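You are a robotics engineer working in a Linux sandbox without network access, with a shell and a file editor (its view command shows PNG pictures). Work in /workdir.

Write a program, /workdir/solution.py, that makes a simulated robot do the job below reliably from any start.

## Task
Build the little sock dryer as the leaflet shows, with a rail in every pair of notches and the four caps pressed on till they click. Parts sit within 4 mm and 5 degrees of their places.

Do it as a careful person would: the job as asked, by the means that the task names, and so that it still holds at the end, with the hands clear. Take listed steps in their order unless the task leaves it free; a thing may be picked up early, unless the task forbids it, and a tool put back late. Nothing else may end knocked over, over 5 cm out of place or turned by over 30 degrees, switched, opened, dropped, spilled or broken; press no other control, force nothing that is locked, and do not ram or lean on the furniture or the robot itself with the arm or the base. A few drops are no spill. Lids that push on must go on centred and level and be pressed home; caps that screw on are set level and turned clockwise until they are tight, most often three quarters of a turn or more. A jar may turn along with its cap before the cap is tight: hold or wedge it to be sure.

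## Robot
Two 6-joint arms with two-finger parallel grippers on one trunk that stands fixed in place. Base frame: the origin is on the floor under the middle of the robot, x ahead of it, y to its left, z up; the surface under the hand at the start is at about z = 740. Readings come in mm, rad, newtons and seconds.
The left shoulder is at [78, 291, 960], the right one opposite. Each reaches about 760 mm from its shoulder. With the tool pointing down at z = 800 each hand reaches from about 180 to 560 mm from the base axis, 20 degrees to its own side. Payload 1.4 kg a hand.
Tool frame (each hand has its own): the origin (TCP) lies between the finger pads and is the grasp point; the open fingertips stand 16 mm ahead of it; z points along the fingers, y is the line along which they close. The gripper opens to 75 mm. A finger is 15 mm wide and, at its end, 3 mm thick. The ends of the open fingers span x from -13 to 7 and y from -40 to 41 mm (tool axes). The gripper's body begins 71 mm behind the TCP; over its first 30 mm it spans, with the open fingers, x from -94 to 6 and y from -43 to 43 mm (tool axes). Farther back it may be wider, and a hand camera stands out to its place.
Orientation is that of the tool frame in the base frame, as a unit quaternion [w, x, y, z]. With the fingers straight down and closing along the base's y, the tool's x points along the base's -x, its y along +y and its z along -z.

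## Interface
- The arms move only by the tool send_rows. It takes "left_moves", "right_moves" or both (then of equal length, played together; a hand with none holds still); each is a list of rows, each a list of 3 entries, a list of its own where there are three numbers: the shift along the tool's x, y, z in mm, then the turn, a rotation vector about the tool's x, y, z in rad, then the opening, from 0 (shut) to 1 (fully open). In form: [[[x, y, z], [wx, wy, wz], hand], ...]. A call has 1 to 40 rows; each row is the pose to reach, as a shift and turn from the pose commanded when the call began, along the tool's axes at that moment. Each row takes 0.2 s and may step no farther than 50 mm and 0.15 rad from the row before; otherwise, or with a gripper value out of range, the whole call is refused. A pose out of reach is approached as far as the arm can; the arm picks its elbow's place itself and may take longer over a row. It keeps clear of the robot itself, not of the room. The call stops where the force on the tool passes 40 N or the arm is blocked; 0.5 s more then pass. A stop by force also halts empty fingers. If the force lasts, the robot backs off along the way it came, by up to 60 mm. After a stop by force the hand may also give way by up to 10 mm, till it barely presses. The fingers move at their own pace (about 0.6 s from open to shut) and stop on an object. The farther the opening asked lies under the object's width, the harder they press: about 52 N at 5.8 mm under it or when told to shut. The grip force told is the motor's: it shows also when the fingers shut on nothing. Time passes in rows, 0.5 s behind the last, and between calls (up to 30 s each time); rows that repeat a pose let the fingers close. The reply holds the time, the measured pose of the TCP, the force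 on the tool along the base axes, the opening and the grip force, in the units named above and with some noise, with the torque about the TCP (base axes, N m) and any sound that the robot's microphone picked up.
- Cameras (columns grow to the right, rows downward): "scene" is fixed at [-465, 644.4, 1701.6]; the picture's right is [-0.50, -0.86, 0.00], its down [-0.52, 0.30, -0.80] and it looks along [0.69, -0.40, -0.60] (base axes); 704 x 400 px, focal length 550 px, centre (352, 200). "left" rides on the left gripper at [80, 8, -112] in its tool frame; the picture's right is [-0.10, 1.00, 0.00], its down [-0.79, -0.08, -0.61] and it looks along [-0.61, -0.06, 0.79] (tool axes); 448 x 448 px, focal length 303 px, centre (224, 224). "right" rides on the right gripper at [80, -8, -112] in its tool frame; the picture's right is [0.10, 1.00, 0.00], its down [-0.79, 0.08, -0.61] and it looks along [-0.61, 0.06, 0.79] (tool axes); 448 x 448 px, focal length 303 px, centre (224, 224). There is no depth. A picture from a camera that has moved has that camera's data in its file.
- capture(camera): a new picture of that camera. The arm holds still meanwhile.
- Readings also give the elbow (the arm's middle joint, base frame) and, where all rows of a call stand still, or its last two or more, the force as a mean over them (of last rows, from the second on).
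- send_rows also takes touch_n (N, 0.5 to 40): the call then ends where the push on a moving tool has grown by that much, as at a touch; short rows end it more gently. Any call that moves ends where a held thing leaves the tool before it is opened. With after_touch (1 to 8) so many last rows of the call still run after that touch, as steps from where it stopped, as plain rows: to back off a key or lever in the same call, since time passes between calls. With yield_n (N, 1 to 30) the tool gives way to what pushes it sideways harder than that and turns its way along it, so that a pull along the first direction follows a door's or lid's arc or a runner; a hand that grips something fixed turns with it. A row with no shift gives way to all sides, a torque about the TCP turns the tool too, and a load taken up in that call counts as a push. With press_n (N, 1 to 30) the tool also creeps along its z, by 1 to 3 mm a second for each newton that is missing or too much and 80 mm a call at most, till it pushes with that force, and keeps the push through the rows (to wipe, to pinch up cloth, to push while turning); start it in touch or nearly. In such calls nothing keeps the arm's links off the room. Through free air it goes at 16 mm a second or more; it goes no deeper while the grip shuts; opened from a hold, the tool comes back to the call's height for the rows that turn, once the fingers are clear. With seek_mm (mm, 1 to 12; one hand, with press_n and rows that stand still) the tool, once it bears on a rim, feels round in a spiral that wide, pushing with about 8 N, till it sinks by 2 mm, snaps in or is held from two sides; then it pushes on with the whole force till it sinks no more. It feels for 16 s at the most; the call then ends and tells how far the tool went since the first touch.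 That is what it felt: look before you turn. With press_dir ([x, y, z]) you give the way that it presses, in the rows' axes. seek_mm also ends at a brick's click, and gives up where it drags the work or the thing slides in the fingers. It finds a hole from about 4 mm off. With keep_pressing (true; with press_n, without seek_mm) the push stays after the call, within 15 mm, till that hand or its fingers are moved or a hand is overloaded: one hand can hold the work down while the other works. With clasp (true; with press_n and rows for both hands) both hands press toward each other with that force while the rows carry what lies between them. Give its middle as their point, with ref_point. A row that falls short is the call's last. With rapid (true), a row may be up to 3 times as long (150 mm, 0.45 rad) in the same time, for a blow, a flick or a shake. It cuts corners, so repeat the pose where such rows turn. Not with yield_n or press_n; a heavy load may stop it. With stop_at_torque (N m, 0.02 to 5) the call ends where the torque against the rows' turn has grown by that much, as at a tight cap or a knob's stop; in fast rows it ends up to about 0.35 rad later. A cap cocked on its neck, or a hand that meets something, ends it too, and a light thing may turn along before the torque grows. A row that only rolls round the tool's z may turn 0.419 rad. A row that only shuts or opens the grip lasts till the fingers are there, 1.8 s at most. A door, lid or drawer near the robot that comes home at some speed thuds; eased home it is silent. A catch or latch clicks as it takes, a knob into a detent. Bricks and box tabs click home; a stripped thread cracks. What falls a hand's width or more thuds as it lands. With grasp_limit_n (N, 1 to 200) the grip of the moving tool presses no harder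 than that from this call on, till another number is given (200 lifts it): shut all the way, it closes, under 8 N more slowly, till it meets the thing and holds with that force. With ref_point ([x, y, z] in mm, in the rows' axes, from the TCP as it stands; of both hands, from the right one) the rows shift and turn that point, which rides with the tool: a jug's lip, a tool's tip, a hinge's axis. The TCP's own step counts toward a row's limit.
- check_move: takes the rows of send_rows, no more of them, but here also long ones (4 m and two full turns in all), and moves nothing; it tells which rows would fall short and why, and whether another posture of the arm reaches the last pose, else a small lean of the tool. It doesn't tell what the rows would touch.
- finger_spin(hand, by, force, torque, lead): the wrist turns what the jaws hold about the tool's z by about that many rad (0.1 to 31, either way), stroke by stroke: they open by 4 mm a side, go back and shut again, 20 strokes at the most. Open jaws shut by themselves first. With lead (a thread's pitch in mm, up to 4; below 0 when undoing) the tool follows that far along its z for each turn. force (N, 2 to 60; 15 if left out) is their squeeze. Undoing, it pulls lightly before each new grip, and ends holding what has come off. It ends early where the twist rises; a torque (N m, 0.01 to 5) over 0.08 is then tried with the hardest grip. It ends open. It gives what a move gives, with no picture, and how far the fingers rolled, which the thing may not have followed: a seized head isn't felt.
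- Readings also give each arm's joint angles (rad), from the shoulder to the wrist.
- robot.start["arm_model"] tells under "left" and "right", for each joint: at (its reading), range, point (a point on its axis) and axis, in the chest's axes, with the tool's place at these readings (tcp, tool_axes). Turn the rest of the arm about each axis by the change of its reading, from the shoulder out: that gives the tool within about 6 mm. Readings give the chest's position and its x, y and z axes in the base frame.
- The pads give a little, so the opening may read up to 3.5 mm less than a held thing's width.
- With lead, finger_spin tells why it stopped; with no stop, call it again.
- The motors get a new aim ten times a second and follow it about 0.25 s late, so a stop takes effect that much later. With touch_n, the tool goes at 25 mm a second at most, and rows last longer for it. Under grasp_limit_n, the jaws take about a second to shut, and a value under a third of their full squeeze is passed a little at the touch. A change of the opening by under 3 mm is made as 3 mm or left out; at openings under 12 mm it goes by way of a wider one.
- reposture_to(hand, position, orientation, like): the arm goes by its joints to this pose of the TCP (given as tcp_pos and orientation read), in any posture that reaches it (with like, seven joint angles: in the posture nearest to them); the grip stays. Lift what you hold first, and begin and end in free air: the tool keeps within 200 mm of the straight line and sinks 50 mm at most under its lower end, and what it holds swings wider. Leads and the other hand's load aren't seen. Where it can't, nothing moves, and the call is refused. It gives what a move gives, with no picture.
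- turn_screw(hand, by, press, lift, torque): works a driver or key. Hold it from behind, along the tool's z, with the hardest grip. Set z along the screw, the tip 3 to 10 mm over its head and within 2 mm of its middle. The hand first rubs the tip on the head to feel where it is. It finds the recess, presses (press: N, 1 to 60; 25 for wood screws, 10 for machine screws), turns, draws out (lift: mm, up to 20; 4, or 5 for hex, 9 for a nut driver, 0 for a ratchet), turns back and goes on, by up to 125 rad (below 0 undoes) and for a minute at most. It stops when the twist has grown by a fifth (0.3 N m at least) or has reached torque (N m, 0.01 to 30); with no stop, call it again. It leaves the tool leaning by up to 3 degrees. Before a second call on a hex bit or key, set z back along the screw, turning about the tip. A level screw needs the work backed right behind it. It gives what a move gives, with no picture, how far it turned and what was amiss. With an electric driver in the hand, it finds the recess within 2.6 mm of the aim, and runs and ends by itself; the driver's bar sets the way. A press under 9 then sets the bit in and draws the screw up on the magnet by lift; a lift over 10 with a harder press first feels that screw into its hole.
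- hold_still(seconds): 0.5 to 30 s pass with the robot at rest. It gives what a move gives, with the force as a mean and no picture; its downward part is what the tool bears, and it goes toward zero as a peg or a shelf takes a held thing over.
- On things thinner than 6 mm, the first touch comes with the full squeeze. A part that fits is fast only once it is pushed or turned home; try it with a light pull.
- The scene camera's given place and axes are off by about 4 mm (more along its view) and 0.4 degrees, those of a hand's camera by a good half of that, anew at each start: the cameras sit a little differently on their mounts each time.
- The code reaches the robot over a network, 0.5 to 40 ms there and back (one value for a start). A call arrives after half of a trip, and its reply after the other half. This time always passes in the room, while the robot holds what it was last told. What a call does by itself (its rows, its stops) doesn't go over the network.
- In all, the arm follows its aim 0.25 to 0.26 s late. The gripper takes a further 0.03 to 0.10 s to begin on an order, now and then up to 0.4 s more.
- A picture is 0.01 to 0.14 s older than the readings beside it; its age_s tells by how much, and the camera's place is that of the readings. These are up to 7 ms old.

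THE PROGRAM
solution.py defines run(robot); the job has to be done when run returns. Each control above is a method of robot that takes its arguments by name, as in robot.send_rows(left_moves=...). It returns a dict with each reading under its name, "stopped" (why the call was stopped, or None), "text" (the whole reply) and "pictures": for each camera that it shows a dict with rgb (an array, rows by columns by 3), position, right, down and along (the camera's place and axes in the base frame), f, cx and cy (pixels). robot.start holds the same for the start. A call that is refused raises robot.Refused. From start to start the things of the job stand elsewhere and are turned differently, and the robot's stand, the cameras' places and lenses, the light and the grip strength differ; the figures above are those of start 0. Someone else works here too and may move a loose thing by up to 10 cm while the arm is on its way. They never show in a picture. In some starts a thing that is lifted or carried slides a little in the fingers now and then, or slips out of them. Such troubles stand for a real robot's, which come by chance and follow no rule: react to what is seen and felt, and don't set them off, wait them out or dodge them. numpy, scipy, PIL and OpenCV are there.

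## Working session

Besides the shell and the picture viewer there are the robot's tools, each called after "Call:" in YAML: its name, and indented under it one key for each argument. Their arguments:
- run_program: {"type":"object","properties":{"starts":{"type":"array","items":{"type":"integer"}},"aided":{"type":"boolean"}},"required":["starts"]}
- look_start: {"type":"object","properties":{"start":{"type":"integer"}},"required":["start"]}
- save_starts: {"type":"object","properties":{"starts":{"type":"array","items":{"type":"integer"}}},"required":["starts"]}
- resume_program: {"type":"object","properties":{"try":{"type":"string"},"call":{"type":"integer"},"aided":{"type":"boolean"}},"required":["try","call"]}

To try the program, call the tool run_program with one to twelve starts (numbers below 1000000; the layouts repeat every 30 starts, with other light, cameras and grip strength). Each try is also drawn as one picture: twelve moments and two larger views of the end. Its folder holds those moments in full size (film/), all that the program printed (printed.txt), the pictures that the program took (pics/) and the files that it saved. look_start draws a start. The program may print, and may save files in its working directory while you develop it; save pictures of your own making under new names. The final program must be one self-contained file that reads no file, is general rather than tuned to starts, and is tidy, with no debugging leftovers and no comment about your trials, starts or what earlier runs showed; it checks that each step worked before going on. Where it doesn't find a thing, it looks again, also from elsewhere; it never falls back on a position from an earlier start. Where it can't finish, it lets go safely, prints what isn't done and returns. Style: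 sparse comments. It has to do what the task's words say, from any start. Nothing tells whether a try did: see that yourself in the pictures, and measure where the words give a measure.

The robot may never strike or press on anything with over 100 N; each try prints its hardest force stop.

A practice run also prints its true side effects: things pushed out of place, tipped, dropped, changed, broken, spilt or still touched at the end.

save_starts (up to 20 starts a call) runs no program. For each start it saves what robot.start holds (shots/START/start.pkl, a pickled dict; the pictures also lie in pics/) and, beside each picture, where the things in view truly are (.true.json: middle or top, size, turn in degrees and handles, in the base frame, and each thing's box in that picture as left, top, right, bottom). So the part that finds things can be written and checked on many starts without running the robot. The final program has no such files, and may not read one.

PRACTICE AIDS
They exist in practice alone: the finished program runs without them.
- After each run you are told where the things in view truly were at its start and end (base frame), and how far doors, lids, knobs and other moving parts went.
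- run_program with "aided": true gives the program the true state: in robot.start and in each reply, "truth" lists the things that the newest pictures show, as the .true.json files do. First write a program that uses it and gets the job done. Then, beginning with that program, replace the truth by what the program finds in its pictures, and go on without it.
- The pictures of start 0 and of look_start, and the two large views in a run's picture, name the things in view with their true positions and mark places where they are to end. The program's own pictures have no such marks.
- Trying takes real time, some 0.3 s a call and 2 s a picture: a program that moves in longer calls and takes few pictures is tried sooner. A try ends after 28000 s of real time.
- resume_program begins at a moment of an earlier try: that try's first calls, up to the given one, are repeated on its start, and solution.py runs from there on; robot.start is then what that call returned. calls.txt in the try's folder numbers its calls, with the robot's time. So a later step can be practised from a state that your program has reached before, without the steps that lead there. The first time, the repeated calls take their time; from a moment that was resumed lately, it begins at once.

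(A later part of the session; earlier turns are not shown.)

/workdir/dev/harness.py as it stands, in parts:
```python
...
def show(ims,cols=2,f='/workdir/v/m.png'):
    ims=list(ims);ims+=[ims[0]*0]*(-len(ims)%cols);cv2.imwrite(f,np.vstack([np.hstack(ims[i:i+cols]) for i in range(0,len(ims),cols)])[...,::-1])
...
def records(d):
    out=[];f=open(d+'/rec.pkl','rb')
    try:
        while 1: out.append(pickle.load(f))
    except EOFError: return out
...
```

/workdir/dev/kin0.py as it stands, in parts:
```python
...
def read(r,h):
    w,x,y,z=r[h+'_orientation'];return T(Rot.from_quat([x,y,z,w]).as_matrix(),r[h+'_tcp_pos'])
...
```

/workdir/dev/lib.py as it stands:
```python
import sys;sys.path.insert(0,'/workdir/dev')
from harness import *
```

Call:
run_program:
  starts: [60,62]

```text
start 60: the program ran to its end; ended at 1714 s after 710 calls; force stops 0; side effects: none; picture: runs/019_start60/film.png
truly, at the start (base frame, mm): dryer base middle [541.0, 163.0, 760.0], turned 9.0 degrees; drying rail middle [493.0, 566.0, 771.0], turned 16.0 degrees; drying rail middle [501.0, 537.0, 771.0], turned 16.0 degrees; drying rail middle [510.0, 508.0, 771.0], turned 16.0 degrees; drying rail middle [518.0, 479.0, 771.0], turned 16.0 degrees; drying rail middle [526.0, 450.0, 771.0], turned 16.0 degrees; drying rail middle [534.0, 421.0, 771.0], turned 16.0 degrees; drying rail middle [542.0, 392.0, 771.0], turned 16.0 degrees; drying rail middle [550.0, 363.0, 771.0], turned 16.0 degrees; dryer upright middle [390.0, -220.0, 876.0], turned -90.0 degrees; dryer upright middle [460.0, -220.0, 876.0], turned -90.0 degrees; dryer upright middle [530.0, -220.0, 876.0], turned -90.0 degrees; dryer upright middle [600.0, -220.0, 876.0], turned -90.0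 degrees; wide dryer arm middle [495.0, -25.0, 764.0], turned 0.0 degrees; wide dryer arm middle [495.0, -68.0, 764.0], turned 0.0 degrees; narrow dryer arm middle [495.0, -111.0, 764.0], turned 0.0 degrees
truly, at the end (base frame, mm): dryer base middle [439.0, 136.0, 760.0], turned -1.0 degrees; drying rail middle [441.0, 196.0, 980.0], turned -1.0 degrees; drying rail middle [440.0, 137.0, 980.0], turned -1.0 degrees; drying rail middle [438.0, 77.0, 980.0], turned -1.0 degrees; drying rail middle [440.0, 196.0, 880.0], turned -1.0 degrees; drying rail middle [438.0, 76.0, 880.0], turned -1.0 degrees; drying rail middle [438.0, 41.0, 880.0], turned -1.0 degrees; drying rail middle [440.0, 136.0, 880.0], turned -1.0 degrees; drying rail middle [440.0, 231.0, 880.0], turned -1.0 degrees; dryer upright middle [570.0, 163.0, 873.0], turned -46.0 degrees; dryer upright middle [569.0, 105.0, 873.0], turned -58.0 degrees; dryer upright middle [310.0, 167.0, 873.0], turned -47.0 degrees; dryer upright middle [309.0, 109.0, 873.0], turned -47.0 degrees; wide dryer arm middle [569.0, 134.0, 876.0], turned 89.0 degrees; wide dryer arm middle [309.0, 138.0, 876.0], turned 89.0 degrees; narrow dryer arm middle [569.0, 134.0, 976.0], turned 89.0 degrees
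The sock dryer is built.

start 62: the program ran to its end; ended at 1553 s after 673 calls; force stops 0; side effects: none; picture: runs/019_start62/film.png
truly, at the start (base frame, mm): dryer base middle [623.0, 6.0, 760.0], turned 1.0 degrees; drying rail middle [572.0, 470.0, 771.0], turned -15.0 degrees; drying rail middle [564.0, 441.0, 771.0], turned -15.0 degrees; drying rail middle [556.0, 412.0, 771.0], turned -15.0 degrees; drying rail middle [549.0, 382.0, 771.0], turned -15.0 degrees; drying rail middle [541.0, 353.0, 771.0], turned -15.0 degrees; drying rail middle [534.0, 324.0, 771.0], turned -15.0 degrees; drying rail middle [526.0, 295.0, 771.0], turned -15.0 degrees; drying rail middle [518.0, 266.0, 771.0], turned -15.0 degrees; dryer upright middle [440.0, -370.0, 876.0], turned -90.0 degrees; dryer upright middle [510.0, -370.0, 876.0], turned -90.0 degrees; dryer upright middle [580.0, -370.0, 876.0], turned -90.0 degrees; dryer upright middle [650.0, -370.0, 876.0], turned -90.0 degrees; wide dryer arm middle [545.0, -175.0, 764.0], turned 0.0 degrees; wide dryer arm middle [530.0, -234.0, 764.0], turned 177.0 degrees; narrow dryer arm middle [701.0, -338.0, 764.0], turned 95.0 degrees
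truly, at the end (base frame, mm): dryer base middle [501.0, 61.0, 760.0], turned -52.0 degrees; drying rail middle [575.0, 121.0, 880.0], turned -52.0 degrees; drying rail middle [426.0, 3.0, 880.0], turned -52.0 degrees; drying rail middle [547.0, 99.0, 980.0], turned -52.0 degrees; drying rail middle [454.0, 24.0, 880.0], turned -52.0 degrees; drying rail middle [547.0, 99.0, 880.0], turned -52.0 degrees; drying rail middle [501.0, 61.0, 880.0], turned -52.0 degrees; drying rail middle [501.0, 61.0, 980.0], turned -52.0 degrees; drying rail middle [453.0, 24.0, 980.0], turned -52.0 degrees; dryer upright middle [443.0, 181.0, 873.0], turned -21.0 degrees; dryer upright middle [604.0, -23.0, 873.0], turned -52.0 degrees; dryer upright middle [397.0, 145.0, 873.0], turned -20.0 degrees; dryer upright middle [559.0, -59.0, 873.0], turned -67.0 degrees; wide dryer arm middle [420.0, 163.0, 876.0], turned 38.0 degrees; wide dryer arm middle [581.0, -41.0, 876.0], turned -142.0 degrees; narrow dryer arm middle [581.0, -41.0, 976.0], turned -142.0 degrees
The sock dryer is built.
```

View /workdir/runs/019_start62/film.png

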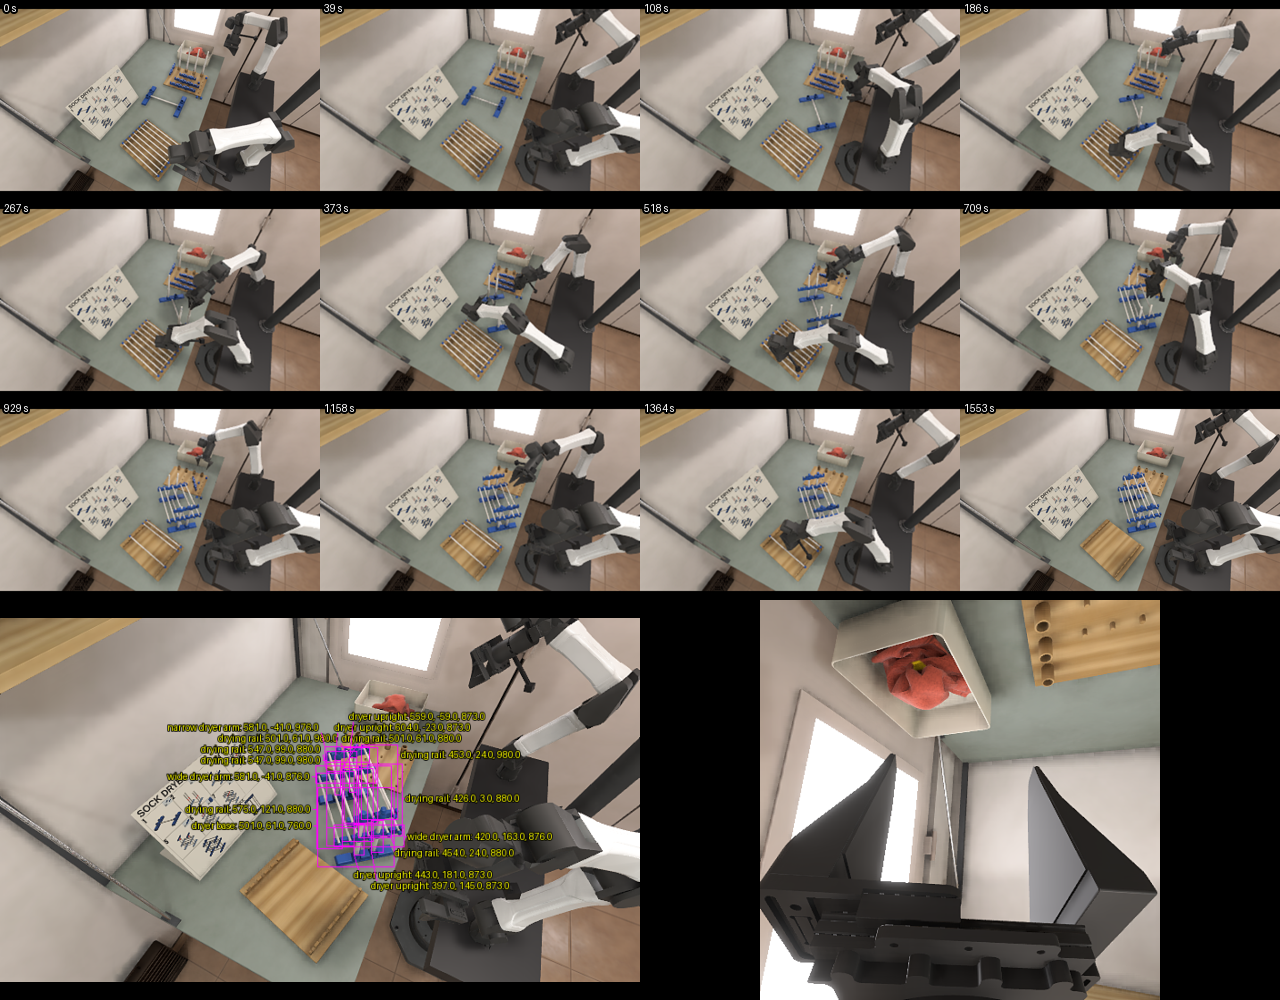

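```bash
cd /workdir; cp solution.py runs/019_solution.py; ls runs/019_start62 runs/019_start62/film
```

```text
runs/019_start62:
calls.txt
film
film.png
pics
printed.txt
solution.py

runs/019_start62/film:
00_0s.png
01_39s.png
02_108s.png
03_186s.png
04_267s.png
05_373s.png
06_518s.png
07_709s.png
08_929s.png
09_1158s.png
10_1364s.png
11_1553s.png
```

```bash
cd /workdir && python3 - <<'E'
import cv2,glob
fs=sorted(glob.glob('runs/018_start44/film/*.png'));print(fs)
import numpy as np
ims=[cv2.imread(fs[i]) for i in (0,11)]
print(ims[0].shape)
cv2.imwrite('v/m.png',np.vstack([cv2.resize(i[0:200,300:600],None,fx=3.5,fy=3.5,interpolation=cv2.INTER_CUBIC) for i in ims]))
E
X='travel|watch|doubt|push|settle|examine|gap|take at' dev/lg 018 44 440 625 | cut -c1-150 | head -70
```

```text
['runs/018_start44/film/00_0s.png', 'runs/018_start44/film/01_79s.png', 'runs/018_start44/film/02_146s.png', 'runs/018_start44/film/03_236s.png', 'runs/018_start44/film/04_366s.png', 'runs/018_start44/film/05_572s.png', 'runs/018_start44/film/06_924s.png', 'runs/018_start44/film/07_1139s.png', 'runs/018_start44/film/08_1405s.png', 'runs/018_start44/film/09_1733s.png', 'runs/018_start44/film/10_2140s.png', 'runs/018_start44/film/11_2573s.png']
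(400, 640, 3)
[440] see l ba0:0.90/224 bo0:0.77/489 up0:0.96/257 up2:0.94/213 wi0:0.93/414 na1:0.75/406 ra0:0.92/238 ra1:1.00/48 ra2:0.94/222 ra
[442] see l ba0:0.92/358 bo0:0.79/311 up0:0.95/208 up2:0.94/190 wi0:0.95/444 na1:0.87/363 ra0:0.84/307 ra1:0.90/226 ra2:0.94/263 r
[450] REPLY heard snap
[453] CHECKPOINT cap clock 1020 real 1608 cpu 196
[472] see l ba0:0.87/87 tr0:0.98/460 ra5:0.99/382 ra6:0.99/376 ra7:0.97/372
[472] see l ba0:0.98/120 tr0:0.96/626 ra5:1.00/238 ra6:0.98/275 ra7:0.94/316
[472] see l ba0:0.92/642 bo0:0.70/37 tr0:0.99/353 up1:0.91/188 up2:0.65/36 up3:0.87/192 wi0:1.00/41 wi1:0.95/307 na0:0.97/331 ra0:
[472] see l ba0:0.86/797 bo0:0.87/333 tr0:1.00/218 up0:0.83/86 up1:0.98/166 up2:0.82/116 up3:0.88/169 wi0:0.91/279 wi1:0.94/425 na
[472] see r bo0:0.94/564
[472] see r ba0:0.90/754 bo0:0.84/955 tr0:0.43/90 up1:0.96/41 up2:0.92/64 up3:0.70/55 wi0:0.86/152 ra0:0.84/185 ra1:0.73/113 ra2:0
[472] see r ba0:0.91/652 bo0:0.87/944 tr0:0.54/54 up2:0.97/38 wi0:0.92/118 ra0:0.73/175 ra1:0.59/103 ra2:0.79/133 ra3:0.98/317 ra4
[472] see r ba0:0.88/809 bo0:0.95/467 tr0:0.30/130 up0:0.95/35 up1:0.94/134 up2:0.94/77 up3:0.87/143 wi0:0.90/222 wi1:0.93/315 na0
[472] guess cap 0.98/133 [ 235.3 -373.8 762.7] [0. 0. 1.] yaw -141
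[472] guess cap 0.71/84 [ 236.8 -375.6 756.7] [-0.9 -0.1 0.4] yaw -70
[472] guess cap 0.90/120 [ 235.1 -373.8 761.3] [ 0.1 -0. -1. ] yaw -100
[472] guess cap 0.23/10 [ 176.6 -148. 749.4] [-0.1 0. 1. ] yaw 136
[472] guess cap 0.39/17 [ 176.6 -144.5 750.5] [-1. -0. 0.3] yaw -92
[472] guess cap 0.56/23 [ 175.7 -147. 750.9] [ 0.3 0. -0.9] yaw -44
[474] see r bo0:0.94/576
[476] see r bo0:0.97/416
[478] see r bo0:0.88/638 ca3:0.99/50
[478] guess cap 1.00/288 [ 235.8 -374.7 760.6] [0. 0. 1.] yaw -141
[478] guess cap 1.00/288 [ 235.8 -374.7 760.6] [0. 0. 1.] yaw -141
[478] guess cap 1.00/286 [ 235.8 -374.7 760.5] [-0. 0. 1.] yaw 159
[478] guess cap 0.30/70 [ 238.1 -373.5 752.7] [-1. -0. -0.1] yaw -41
[478] guess cap 0.99/284 [ 235.9 -374.7 757.9] [-0. 0. -1.] yaw 158
[478] cap ways [119.2 83.1 33.1 48.1 50.5 50.9 53.2 42.6 52.5 53.2 53.1 98.6 63.1]
[478] cap 1.0 0.36 1.0
[478] see r bo0:0.94/576 ca1:1.00/93
[478] see r bo0:0.96/416 ca1:1.00/99
[478] see r bo0:0.88/638 ca1:1.00/94 ca3:0.99/50
[478] MOVE right ca1 cost 13.2 w 17 tilt 40>40 at [ 3.2 3.2 20.3] to [331.8 147.4 989.6]
[481] see r bo0:0.89/404 ca1:0.76/94
[490] see r ba0:0.82/671 bo0:0.82/219 tr0:0.72/506 up0:0.93/165 up2:0.90/92 wi0:0.87/293 wi1:0.79/115 na0:0.86/172 ra0:0.87/502 ra
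[491] see l tr0:0.96/265 ra5:0.98/161 ra6:0.98/173 ra7:0.98/183
[492] see l tr0:0.97/265 ra5:0.99/161 ra6:0.98/173 ra7:0.98/183
[493] see l tr0:0.98/265 ra5:0.98/161 ra6:0.98/173 ra7:0.98/183
[494] see l tr0:0.96/265 ra5:0.99/161 ra6:0.98/173 ra7:0.98/183
[495] see l tr0:0.97/265 ra5:0.98/161 ra6:0.98/170 ra7:0.98/183
[501] REPLY heard snap
[504] CHECKPOINT cap clock 1142 real 1884 cpu 227
[525] see l tr0:0.97/456 ra5:0.99/399 ra6:0.99/387 ra7:0.99/377
[525] see l ba0:0.93/382 tr0:0.96/609 up1:0.98/86 wi1:0.97/224 ra1:0.95/145 ra2:0.88/117 ra5:0.98/342 ra6:0.98/338 ra7:0.98/335
[525] see l ba0:0.90/590 bo0:0.91/87 tr0:1.00/236 up1:0.99/114 up2:0.72/55 up3:0.75/185 wi0:0.86/97 wi1:0.94/398 na0:0.98/320 ra0:
[525] see l ba0:0.90/601 bo0:0.86/151 tr0:0.98/357 up0:0.78/86 up1:0.90/137 up2:0.68/41 up3:0.89/158 wi0:0.94/166 wi1:0.96/417 na0
[525] see r bo0:0.93/551
[525] see r ba0:0.82/481 bo0:0.91/983 up2:0.87/44 wi0:0.91/80 ra0:0.75/111 ra2:0.73/31 ra3:0.92/173 ra4:0.75/148 ca3:0.71/58
[525] see r ba0:0.89/776 bo0:0.90/996 tr0:0.48/115 up0:0.84/65 up1:1.00/34 up2:0.95/72 up3:0.87/50 wi0:0.86/220 wi1:0.96/55 ra0:0.
[525] see r ba0:0.88/764 bo0:0.94/617 tr0:0.66/113 up0:0.98/31 up2:0.95/75 wi0:0.92/169 na1:0.97/91 ra0:0.93/316 ra1:0.75/214 ra2:
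[525] guess cap 0.44/15 [1093.8 153.7 749.1] [0.4 0.1 0.9] yaw -9
[525] guess cap 0.27/9 [1093. 152.7 747.8] [-0.9 0.1 -0.3] yaw 18
[525] guess cap 0.00/0 [1094.9 154.4 749.5] [ 0.4 0.1 -0.9] yaw 39
[525] MOVE right ca3 cost 11.0 w 17 tilt 30>30 at [ 2.7 0.7 22.9] to [474.4 -77.3 990. ]
[528] see r bo0:0.87/369 ca3:0.60/89
[536] see r ba0:0.90/211 bo0:0.82/740 tr0:0.94/59 wi0:0.78/108 na1:0.94/478 ra0:0.73/82 ra1:1.00/348 ra2:1.00/299 ra3:1.00/49 ra4:
[537] see l tr0:0.96/266 ra5:0.98/161 ra6:0.98/173 ra7:0.98/183
[539] see l ba0:1.00/44 bo0:0.90/394 up0:0.70/106 up2:0.88/108 wi0:0.88/243 na1:0.93/349 ra0:0.74/127 ra2:0.82/92 ra3:0.91/264 ra4
[546] REPLY heard snap
[549] CHECKPOINT cap clock 1243 real 2071 cpu 242
[569] see l ba0:0.88/555 tr0:0.97/419 up0:0.74/69 up1:0.94/163 up2:0.84/59 up3:0.89/106 wi0:0.95/186 wi1:0.95/315 na0:0.96/271 na1
[569] see l ba0:0.90/670 tr0:0.95/612 up1:0.97/192 up3:0.89/86 wi1:0.93/297 na0:0.96/168 ra0:0.89/123 ra1:0.98/188 ra2:0.95/188 ra
[569] see l ba0:0.91/584 bo0:0.86/112 tr0:0.79/479 up0:0.34/30 up1:0.86/162 up3:0.94/68 wi0:0.87/42 wi1:0.95/411 na0:0.96/268 ra0:
[569] see l ba0:0.87/729 bo0:0.88/251 tr0:0.98/282 up0:0.74/87 up1:0.95/148 up3:0.92/181 wi0:0.93/183 wi1:0.95/451 na0:0.97/460 na
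[569] see r bo0:0.95/595
[569] see r ba0:0.80/437 bo0:0.89/939 up0:0.49/30 up2:0.93/51 wi0:0.84/153 ra0:0.58/66 ra3:0.93/132 ra4:0.58/110
[569] see r ba0:0.89/580 bo0:0.88/343 tr0:0.55/91 up1:0.94/85 up3:0.87/124 wi0:0.98/50 wi1:0.88/244 ra0:0.81/246 ra1:0.73/188 ra2:
[569] see r ba0:0.87/762 bo0:1.00/355 tr0:0.60/179 up0:0.93/38 up1:0.93/30 up2:0.93/66 up3:0.86/70 wi0:0.89/213 wi1:0.92/152 na1:0
[569] guess cap 1.00/19 [1094.8 152.2 749.8] [ 0.5 -0. 0.9] yaw -8
[569] guess cap 1.00/20 [1093.7 152.7 750.2] [-0.8 0.2 -0.6] yaw -57
[569] guess cap 0.99/19 [1094.9 152.1 749.8] [-0.3 0. -0.9] yaw 146
```

View /workdir/v/m.png

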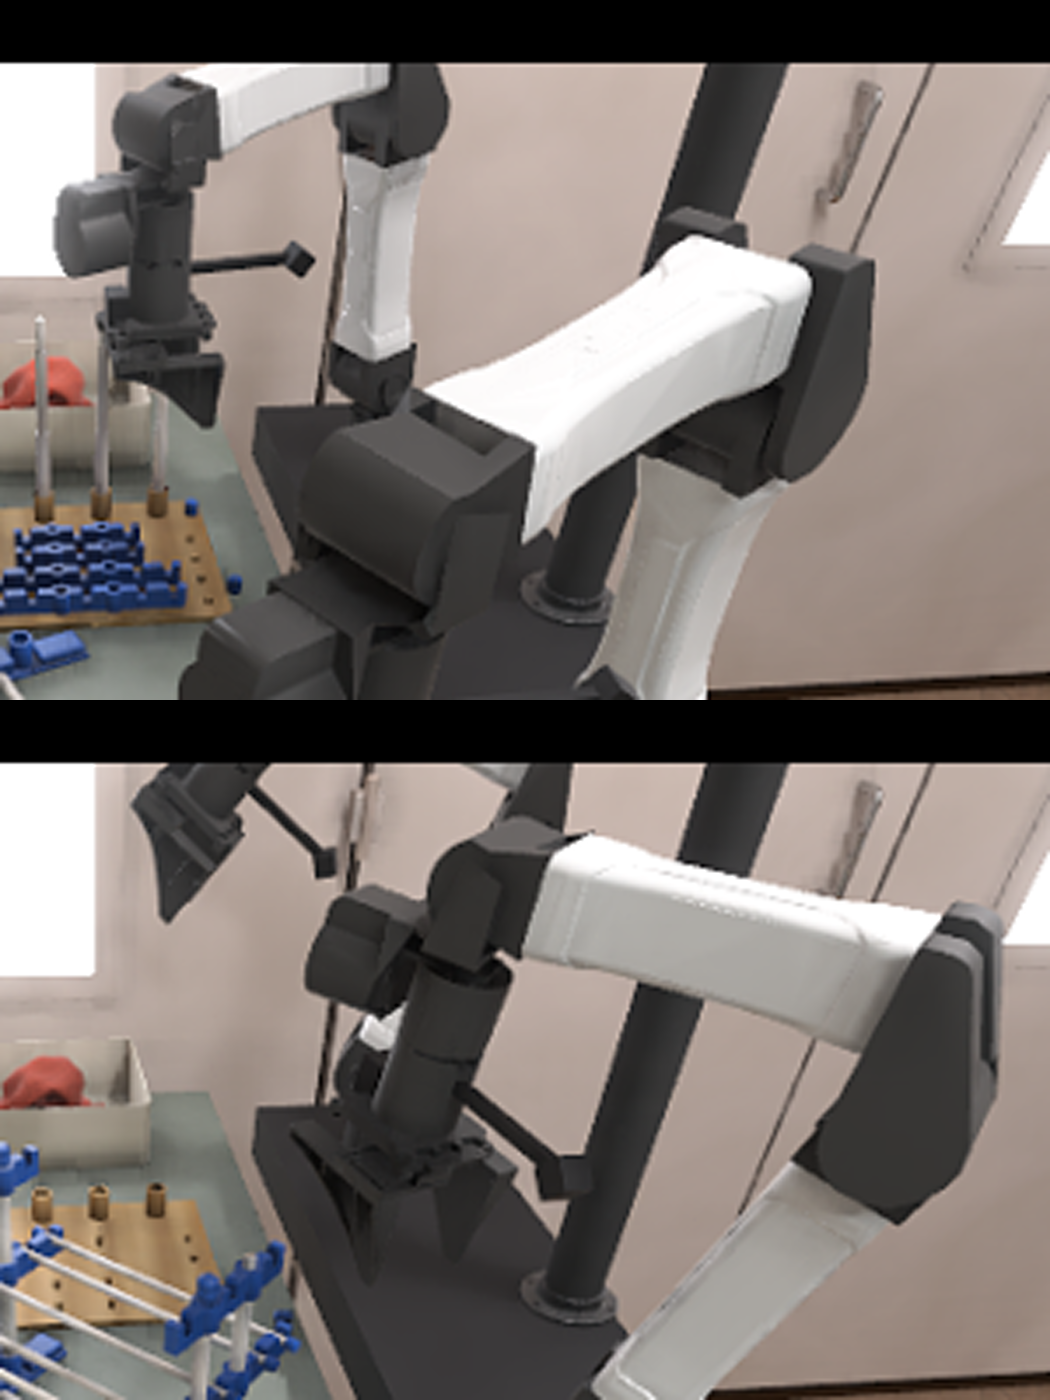

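```bash
cd /workdir && cat > /tmp/a.py <<'E'
exec(open('/workdir/dev/lib.py').read())
R=records('/workdir/runs/018_start44')
pics=[(n,a['camera'],r['pictures'][a['camera']]['rgb']) for n,k,a,r in R[1:] if k=='capture']
print([(n,c) for n,c,_ in pics[:14]])
sel=[p for p in pics[:9] if p[1]=='right'][:4]+[p for p in pics if 452<p[0]<473 and p[1]=='right']+[p for p in pics[:9] if p[1]=='left'][2:]
print([(n,c) for n,c,_ in sel])
show([p[2] for p in sel[:9]],3)
E
python3 /tmp/a.py; dev/lg 018 44 | cut -c1-120 | head -24
```

```text
[(8, 'left'), (10, 'left'), (12, 'left'), (14, 'left'), (17, 'right'), (19, 'right'), (21, 'right'), (23, 'right'), (27, 'left'), (41, 'left'), (43, 'left'), (47, 'right'), (54, 'right'), (56, 'left')]
[(17, 'right'), (19, 'right'), (21, 'right'), (23, 'right'), (465, 'right'), (467, 'right'), (469, 'right'), (471, 'right'), (12, 'left'), (14, 'left'), (27, 'left')]
[24] MOVE left ba0 RELAY cost 1.6 w 12 tilt 0>0 at [ 2.5  0.  19.1] to [387.5  40.4 740. ]
[43] MOVE right up0  cost 2.4 w 13 tilt 40>40 at [  0.8   3.1 197.9] to [516.6 -35.8 748. ]
[67] MOVE right up1  cost 2.3 w 13 tilt 30>30 at [ -0.8   3.1 198.5] to [331.8 147.1 748. ]
[94] MOVE right up2  cost 1.8 w 13 tilt 30>30 at [  0.8   3.1 198.5] to [475.9 -77.1 748.1]
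[115] MOVE right up3  cost 1.7 w 13 tilt 20>20 at [ -0.8   2.9 199. ] to [290.9 105.5 748.1]
[142] MOVE left wi0  cost 12.3 w 10 tilt 45>46 at [104.2 -10.3  28.6] to [496.  -56.4 863.1]
[173] STUCK 100.0
[181] MOVE left wi1  cost 11.5 w 10 tilt 20>20 at [104.2  -6.4  32.5] to [311.4 126.  863. ]
[218] MOVE left ra1  cost 1.4 w 8 tilt 12>12 at [ 3.7 -0.   5.3] to [470.5 102.6 880. ]
[242] MOVE left ra2  cost 1.4 w 8 tilt 12>12 at [ 3.7 -0.   5.3] to [446.1  77.3 879.9]
[262] MOVE left ra0  cost 3.9 w 8 tilt 24>50 at [-35.3   3.2   3.2] to [403.9  34.4 879.9]
[290] MOVE left ra3  cost 1.4 w 8 tilt 12>12 at [ 3.7 -0.   5.3] to [337.2 -32.3 880.1]
[314] MOVE left ra4  cost 1.5 w 8 tilt 12>19 at [3.7 1.4 5.2] to [361.7  -7.7 880.1]
[343] NOTE audit [4, 4, 4, 4, 4] [1.  1.  1.2 1.1 0.8]
[343] MOVE right na1  cost 4.5 w 12 tilt 42>42 at [-46.8   0.   21.3] to [496.5 -56.5 963.2]
[369] MOVE right na0  cost 4.4 w 12 tilt 42>42 at [-46.8   0.   21.3] to [311.1 125.9 962.9]
[425] MOVE right ca2  cost 8.4 w 17 tilt 40>40 at [ 5.9  5.9 17.1] to [516.5 -36.  989.6]
[450] REPLY heard snap
[478] MOVE right ca1  cost 13.2 w 17 tilt 40>40 at [ 3.2  3.2 20.3] to [331.8 147.4 989.6]
[501] REPLY heard snap
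[525] MOVE right ca3  cost 11.0 w 17 tilt 30>30 at [ 2.7  0.7 22.9] to [474.4 -77.3 990. ]
[546] REPLY heard snap
[623] TROUBLE no cap is to be found
[695] TROUBLE no cap is to be found
```

View /workdir/v/m.png

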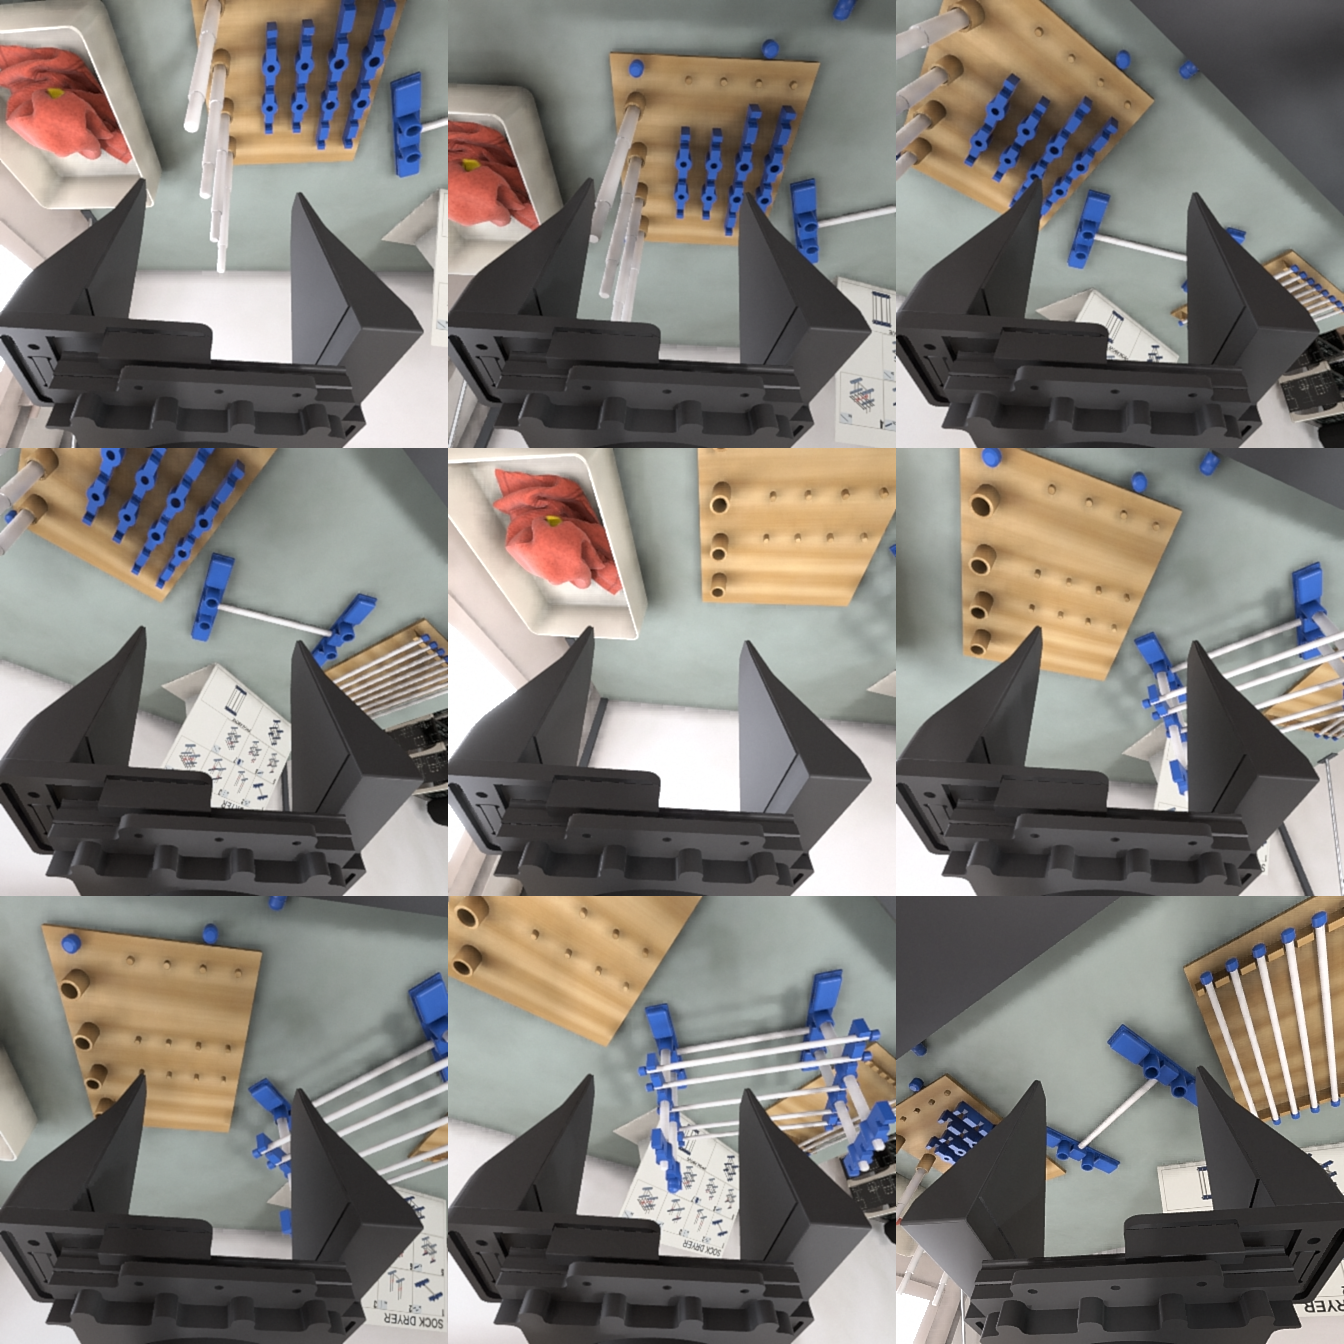

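```bash
cd /workdir && cat src/d_view.py; sed -n 1,95p src/b_space.py
```

```text
# ---------------------------------------------------------------- seeing shapes in pictures

class Lens:
    """A camera at a pose; enough to tell what it would see."""

    def __init__(self, pose, f, centre, screens=(), bare_table=None):
        self.pose, self.f, self.centre = pose, f, centre
        self.screens, self.bare_table = list(screens), bare_table

    def ground(self, uv, height):
        rays = np.c_[(uv - self.centre) / self.f, np.ones(len(uv))] @ self.pose[:3, :3].T
        eye = self.pose[:3, 3]
        return eye + rays * ((height - eye[2]) / np.minimum(rays[:, 2], -0.01))[:, None]

    def against_table(self, uv):
        if self.bare_table is None:
            return np.ones(len(uv), bool)
        points = self.ground(uv, TABLE)[:, :2]
        return ((points > self.bare_table[0]) & (points < self.bare_table[1])).all(1)

    def pixels(self, points):
        return points[..., :2] / np.maximum(points[..., 2:], 1) * self.f + self.centre

    def project(self, poses, points):
        """Pixels of the same points at many poses."""
        x, y, z = np.swapaxes(poses[:, :3], 0, 1).astype(np.float32) @ np.c_[points, np.ones(len(points))].T.astype(np.float32)
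        scale = float(self.f) / np.maximum(z, 1)
        return cv2.merge([x * scale + float(self.centre[0]), y * scale + float(self.centre[1])])

    def framed(self, points, border=4):
        return (np.abs(self.pixels(points) - self.centre) < self.centre - border).all(-1) & (points[..., 2] > 20)

    def hidden(self, points, scene):
        """Which points (camera frame) lie behind a solid of the scene, a list of (world pose, shape)."""
        out = np.zeros(len(points), bool)
        u, v, reach = points[:, 0] / points[:, 2], points[:, 1] / points[:, 2], 1 - 0.3 / norm(points)
        for pose, shape in list(scene) + self.screens:
            pose = inv(self.pose) @ pose
            corners = apply(pose, shape.corners)
            corners[:, :2] /= np.maximum(corners[:, 2:], 1)
            low, high = (f.reduceat(corners, shape.starts).T[..., None] for f in (np.minimum, np.maximum))
            maybe = (u > low[0]) & (u < high[0]) & (v > low[1]) & (v < high[1]) & (points[:, 2] > low[2]) & (high[2] > 1)
            for k in np.flatnonzero(maybe.any(1)):
                i = np.flatnonzero(maybe[k] & ~out)
                normals = shape.solids[k].normals @ pose[:3, :3].T
                slope = normals @ points[i].T + 1e-9
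                t = (shape.solids[k].offsets + normals @ pose[:3, 3] - 0.12)[:, None] / slope
                enter, leave = np.where(slope < 0, t, 0).max(0), np.where(slope >= 0, t, 1).min(0)
                out[i[enter < np.minimum(leave, reach[i])]] = True
        return out

    def outlines(self, things, scene, most=260):
        """The visible edges of each (world pose, shape) of things."""
        found = []
        for pose, shape in things:
            pose = inv(self.pose) @ pose
            eye = shape.points - inv(pose)[:3, 3]
            a, b = (eye * shape.normal_a).sum(1) < 0, (eye * shape.normal_b).sum(1) < 0
            i = np.flatnonzero((a != b) | (a & b & shape.crease))
            i = i[self.framed(apply(pose, shape.points[i]))]
            share = max(len(i) / (2 * most), 1)
            i = i[(np.arange(int(len(i) / share)) * share).astype(int)]
            found.append((pose, shape, i, a != b, share))
        points = [apply(pose, shape.points[i]) for pose, shape, i, _, _ in found]
        masks = np.split(self.hidden(np.vstack(points), scene), np.cumsum([len(p) for p in points])[:-1])
        return [Outline(self, pose, shape, i[~mask], rim[i[~mask]], share) for (pose, shape, i, rim, share), mask in zip(found, masks)]


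class View(Lens):
    def __init__(self, picture):
        u, _, v = np.linalg.svd(np.c_[picture["right"], picture["down"], picture["along"]])
        pose = shift_by(picture["position"])
        pose[:3, :3] = u @ v
        super().__init__(pose, picture["f"], np.array([picture["cx"], picture["cy"]]) - 0.5)
        self.rgb = np.asarray(picture["rgb"])
        soft = cv2.GaussianBlur(self.rgb.astype(np.float32), (0, 0), 0.6)
        self.linear = cv2.GaussianBlur((self.rgb.astype(np.float32) / 255) ** 2.2, (0, 0), 0.6)
        self.root = np.sqrt(soft + 4)
        logs = np.log(soft + 8)
        grey = np.median(logs[-108:-48, 100:-100], (0, 1))  # the gripper's body
        r, g, b = np.moveaxis(logs - grey, -1, 0)
        tint, green = b - (r + g) / 2, np.clip(g - (r + b) / 2, -0.04, 0.1)
        self.layers = np.dstack([np.clip((tint - 0.14) / 0.26, 0, 1), np.minimum(r, b) / 0.45 - green / 0.06,
                                 np.clip((-tint - 0.1) / 0.15, 0, 1) * (r - g < 0.35),
                                 np.clip((0.8 - np.maximum(r, b)) / 0.45, 0, 1), g / 0.3]).astype(np.float32)
        self.blurs = {}

    def blurred(self, sigma, uv):
        """The colour layers at some pixels."""
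        step = 1 if sigma < 1 else 2
        if sigma not in self.blurs:
            self.blurs[sigma] = cv2.GaussianBlur(self.layers, (0, 0), sigma)[::step, ::step].copy()
        return sample(self.blurs[sigma], uv / step)


def sample(image, uv):
    return cv2.remap(image, np.ascontiguousarray(uv, np.float32), None, cv2.INTER_LINEAR, borderMode=cv2.BORDER_REPLICATE)


class Outline:
    """Edge points of one shape as one camera sees them. Poses are in the camera's frame."""

    def __init__(self, view, pose, shape, index, silhouette, share):
        self.view, self.silhouette, self.shape = view, silhouette, shape
        self.points, self.colour = shape.points[index], shape.colour[index]
        seen, turn = apply(pose, self.points), pose[:3, :3].T
        plane = np.cross(seen, shape.steps[index] @ turn)
        outward = (plane * ((shape.normal_a[index] + shape.normal_b[index]) @ turn)).sum(1) >= 0
        self.normals = unit(plane[:, :2]) * np.where(outward, 1, -1)[:, None]
        self.weights = np.minimum(norm(plane[:, :2]) / seen[:, 2] ** 2 * view.f / 4, 1) * share
        # white edges before the walls may look darker or lighter than these, or not show at all
        self.pale = (self.colour == WHITE) & ~view.against_table(view.pixels(seen))
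        self.weights *= np.where(self.pale, 0.3, 1)
        self.length = 4 * self.weights[silhouette].sum()
        self.match = 0.0

    def slopes(self, pose):
        """Pixels by which the edges move outward for a small twist of the shape."""
        seen = apply(pose, self.points)
        ray = np.c_[self.normals, -(self.normals * seen[:, :2]).sum(1) / seen[:, 2]] * self.view.f / seen[:, 2:]
        ray = ray @ pose[:3, :3]
        return np.c_[ray, np.cross(self.points, ray)]

    def spread(self, pose, cov):
        slopes = self.slopes(pose)
        return np.sqrt(np.percentile(((slopes @ cov) * slopes).sum(1), 85))

    def contrast(self, poses, cov, blur, most=110):
        """For each pose, the summed step into the shape's colour across its silhouette; rare directions count more."""
        i = np.flatnonzero(self.silhouette)
        slopes, weights = self.slopes(poses[0])[i], self.weights[i]
        telling = ((slopes @ cov @ np.linalg.inv(np.eye(6) + (slopes.T * weights) @ slopes @ cov)) * slopes).sum(1)
        weights = np.cumsum(weights * np.clip(telling / (np.median(telling) + 1e-12), 1, 6))
        i = i[np.searchsorted(weights, (np.arange(most) + 0.5) / most * weights[-1])]
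        uv, offset = self.view.project(poses, self.points[i]), np.float32(self.normals[i] * (blur + 0.4))
        layer = np.where(self.pale, BRIGHT, self.colour)[i]
        step = (self.view.blurred(blur, uv - offset) - self.view.blurred(blur, uv + offset))[:, np.arange(most), layer]
        return np.clip(np.where(self.pale[i], np.abs(step), step), -0.4, 1).mean(1) * self.length

    def search(self, uv, reach):
        """Outward distance to the likeliest edge, and its strength."""
        view, rows = self.view, np.arange(len(uv))
        s = np.arange(-np.ceil(reach) - 2, np.ceil(reach) + 2.1, 0.5)
        line = uv[:, None] + s[:, None] * self.normals[:, None]
        root, layers = sample(view.root, line), sample(view.layers, line)
        own = layers[rows, :, self.colour]
        slope = norm(root[:, 4:-2] - root[:, 2:-4])
        inner, outer = own[:, :-6], own[:, 6:]
        white, rim = (self.colour == WHITE)[:, None], self.silhouette[:, None]
        tinted = np.where(white, 1 - layers[:, :-6, [BLUE, WOOD]].max(-1), np.maximum(inner, outer * ~rim))
        inward = np.where(rim & ~self.pale[:, None], inner - outer, 0.65)
        score = np.minimum(slope, 2.5) * (0.1 + tinted) * (0.35 + np.clip(inward, -0.2, 1))
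        score = (score * np.exp(-(s[3:-3] / reach) ** 2))[:, 1:-1] * ((slope[:, 1:-1] >= slope[:, :-2]) & (slope[:, 1:-1] > slope[:, 2:]))
        best = score.argmax(1) + 1
        steps = np.diff(sample(view.linear, line)[rows[:, None], best[:, None] + np.arange(-1, 8)], axis=1)
        mass = np.maximum((steps * (steps[:, 3] + steps[:, 4])[:, None]).sum(2), 0) ** 2
        fine = 0.5 * mass @ (np.arange(8) - 3.5) / (mass.sum(1) + 1e-14)
        self.tinted = tinted[:, tinted.shape[1] // 2] > 0.3
        return s[3 + best] + fine, slope[rows, best] * (score.max(1) > 0) * (tinted[rows, best] > 0.2) * (inward[rows, best] > -0.4)

    def evidence(self, pose, reach):
        """Information matrix and vector for the twist that would put the shape onto its edges."""
        offset, strength = self.search(self.view.pixels(apply(pose, self.points)), reach)
        found = strength > 0.45
        hit = found & (np.abs(offset) < 0.9)
        counted = self.weights * self.silhouette
        self.match = counted @ hit / (counted @ np.where(hit | ~self.tinted, 1, 0.5) + 1e-9)
        return self.information(pose, found / (1 + (offset / max(0.45, reach / 2 - 0.6)) ** 2), offset)

    def information(self, pose, trust=1.0, offset=0.0):
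        """Allows for outlines that look a little shifted or swollen, and for faults of the model."""
        rows = np.c_[self.slopes(pose), self.normals, self.silhouette, np.zeros(len(self.points)) + offset]
        m = rows.T @ (rows * (self.weights * trust / 0.6 ** 2)[:, None])
        faults = np.array([0.1, 0.1, 0.2]) * (1 + 1.5 * (self.colour == WHITE).mean())
        m = m - m[:, 6:9] @ np.linalg.solve(m[6:9, 6:9] + np.diag(faults ** -2), m[6:9])
        about = adjoint(shift_by(self.shape.middle))
        slack = about @ np.diag([0.12] * 3 + [0.12 / self.shape.size] * 3) ** 2 @ about.T
        softer = np.linalg.inv(np.eye(6) + m[:6, :6] @ slack)
        return softer @ m[:6, :6], softer @ m[:6, 9]


def draw(cov, count):
    values, vectors = np.linalg.eigh(cov)
    return RNG.normal(size=(count, len(cov))) * np.sqrt(np.maximum(values, 0)) @ vectors.T


def align(shape, pose, cov, views, scene, count=500):
    """Coarse search for the world pose at which the silhouette has most contrast in the views."""
    guess, prior = pose, np.linalg.inv(cov + 1e-10 * np.eye(6))
    for level in range(7):
        if level in (0, 2, 4):
            outlines = [v.outlines([(pose, shape)], scene + [(pose, shape)], 120)[0] for v in views]
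            outlines = [o for o in outlines if o.length > 15]
        if not outlines:
            break
        spreads = [o.spread(inv(o.view.pose) @ pose, cov) for o in outlines]
        if max(spreads) < 0.7:
            break
        poses = pose @ twist(draw(cov, count) * np.linspace(0, 1.4, count)[:, None] ** 0.3)
        blurs = [min((0.8, 1.5, 2.5, 4, 6), key=lambda b: abs(b - s / 3.5)) for s in spreads]
        scores = sum(o.contrast(inv(o.view.pose) @ poses, cov, b) for o, b in zip(outlines, blurs))
        moves = untwist(inv(guess) @ poses)
        pose = poses[np.argmax(scores - 0.008 * max(scores.max(), 0) * np.minimum(((moves @ prior) * moves).sum(1), 25))]
        cov = cov * 0.22
    return pose


def fit(shape, guess, cov, views, scene, count=500):
    """Pose of one shape from several views of known pose: pose, share and length of the outline that is matched."""
    pose = align(shape, guess, cov, views, scene, count)
    prior = np.linalg.inv(cov + 1e-10 * np.eye(6))
    for step, reach in enumerate((4, 3, 3, 2, 2, 2)):
        if step in (0, 3):
            outlines = [v.outlines([(pose, shape)], scene + [(pose, shape)], 150)[0] for v in views]
            outlines = [o for o in outlines if o.length > 15]
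            if not outlines:
                return pose, 0.0, 0.0
        info, pull = map(sum, zip(*[o.evidence(inv(o.view.pose) @ pose, reach) for o in outlines]))
        pose = pose @ twist(np.linalg.solve(info + prior, pull + prior @ untwist(inv(pose) @ guess)))
    matched = sum(o.match * o.length for o in outlines)
    return pose, matched / sum(o.length for o in outlines), matched
# ---------------------------------------------------------------- collisions and paths

def beads(start, end, radius, count):
    return np.c_[np.linspace(start, end, count), np.full(count, radius)]


class Cluster:
    """Balls (x, y, z, radius) that ride on one of the arm's frames."""

    def __init__(self, frame, *balls):
        self.frame = frame
        self.balls = np.vstack(balls).astype(float)
        self.points = np.c_[self.balls[:, :3], np.ones(len(self.balls))].T
        self.centre = (self.balls[:, :3].min(0) + self.balls[:, :3].max(0)) / 2
        self.radius = (norm(self.balls[:, :3] - self.centre) + self.balls[:, 3]).max()


# x, z and radius of the balls that fill one finger
FINGER = np.array([(4, 14, 2), (0, 14, 2), (-4, 14, 2), (4, 9, 2.3), (-2, 9, 2.3), (-8, 9, 2.3), (4, 3, 2.8), (-4, 3, 2.8),
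                   (-12, 3, 2.8), (3, -5, 3.7), (-7, -5, 3.7), (-18, -5, 3.7), (2, -15, 5), (-11, -15, 5), (-24, -15, 5),
                   (0, -27, 7), (-17, -27, 7), (-35, -27, 7), (-2, -42, 9), (-21, -42, 9), (-40, -41, 9), (-56, -45, 8),
                   (-4, -59, 12), (-28, -59, 12), (-50, -59, 12), (-70, -58, 11), (-86, -61, 9)])


def arm_clusters(hand):
    side = SIDE[hand]
    fingers = [Cluster(6, np.c_[FINGER[:, 0], s * FINGER[:, 2], FINGER[:, 1:]]) for s in (-1, 1)]
    body = Cluster(6, *[beads((-80, y, -84), (-8, y, -84), 19, 4) for y in (-29, 0, 29)])
    camera = Cluster(6, beads((-10, 0, -125), (70, 7 * side, -119), 7, 6), [84, 8 * side, -117, 19])
    wrist = Cluster(6, beads((-44, 0, -115), (-44, 0, -170), 31, 3))
    motors = Cluster(3, [0, 0, 0, 44], beads((45, 0, -30), (62, 0, -74), 38, 2))
    fore = Cluster(2, beads((60, 0, 55), (215, 0, 60), 36, 5), [0, 0, 0, 50])
    upper = Cluster(1, beads((0, 0, 50), (0, 0, 220), 42, 5))
    return fingers + [body, camera, wrist, motors, fore, upper]


def block(x0, x1, y0, y1, z0, z1, rounding=0.0):
    """A rounded box as (pose, half sizes of its core, rounding, whether it is round about its z)."""
    low, high = np.array([x0, y0, z0], float), np.array([x1, y1, z1], float)
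    return shift_by((low + high) / 2), np.maximum((high - low) / 2 - rounding, 0), rounding, False


def stud(x, y, radius, z0, z1, rounding=0.5):
    return block(x - radius, x + radius, y - radius, y + radius, z0, z1, rounding)[:3] + (True,)


def moved(pose, blocks):
    return [(pose @ b[0],) + b[1:] for b in blocks]


def padded(blocks, margin):
    return [(pose, half, rounding + margin, turned) for pose, half, rounding, turned in blocks]


def arm_blocks(hand, q, gap):
    f = frames(hand, q)
    camera = 8 * SIDE[hand]
    out = moved(f[1], [block(-42, 42, -42, 42, -42, 306, 42)]) + moved(f[2], [block(-45, 285, -40, 40, -20, 100, 36)])
    out += moved(f[3], [block(-35, 95, -40, 40, -110, 38, 33)])
    out += moved(f[6], [block(-75, -13, -31, 31, -200, -90, 30), block(-96, 8, -45, 45, -102, -66, 5),
                        block(-10, 103, camera - 19, camera + 19, -136, -98, 18)])
    for x0, z0, z1, thick in ((-13, 0, 16, 5), (-28, -15, 0, 9), (-55, -38, -15, 16), (-94, -66, -38, 24)):
        out += moved(f[6], [block(x0, 7, y, y + thick, z0, z1, 2) for y in (gap / 2, -gap / 2 - thick)])
    return out


ROBOT_BLOCKS = [block(-110, 175, -470, 470, 700, 884, 5), block(-110, -20, -45, 45, 800, 1800, 45)]
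ROBOT_BLOCKS += [block(10, 110, y - 50, y + 50, 800, 1010, 50) for y in (-300, 300)]


class Space:
    """Clearance of one arm, and of what it holds, from a set of rounded boxes."""

    def __init__(self, hand, blocks, gap=75.0, load=None, horizon=40.0):
        self.hand, self.gap, self.load, self.horizon = hand, gap, load, horizon
        self.clusters, self.ends = arm_clusters(hand), []
        poses, self.half, self.rounding, self.round = map(np.array, zip(*ROBOT_BLOCKS, *blocks))
        self.local, self.centres = inv(poses), poses[:, :3, 3]
        self.extent = (np.abs(poses[:, :3, :3]) @ self.half[..., None])[..., 0] + self.rounding[:, None]

    def distance(self, cluster, poses, first=0):
        if len(poses) > 500:
            return np.concatenate([self.distance(cluster, half, first) for half in np.array_split(poses, 2)])
        out = np.full(len(poses), self.horizon)
        if not len(poses):
            return out
        centres, reach = apply(poses, cluster.centre), cluster.radius + self.horizon
        apart = np.maximum(centres.min(0) - self.centres, self.centres - centres.max(0)) - self.extent
        near = first + np.flatnonzero(norm(np.maximum(apart[first:], 0)) < reach)
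        beyond = np.maximum(np.abs(centres - self.centres[near, None]) - self.extent[near, None], 0)
        b, n = np.nonzero(np.einsum("bnk,bnk->bn", beyond, beyond) < reach ** 2)
        b = near[b]
        x, y, z = np.moveaxis(np.abs(self.local[b, :3] @ poses[n] @ cluster.points), 1, 0)
        half, turned = self.half[b].T[..., None], self.round[b, None]
        x, y, z = np.where(turned, np.hypot(x, y), x) - half[0], np.where(turned, 0, y) - half[1], z - half[2]
```

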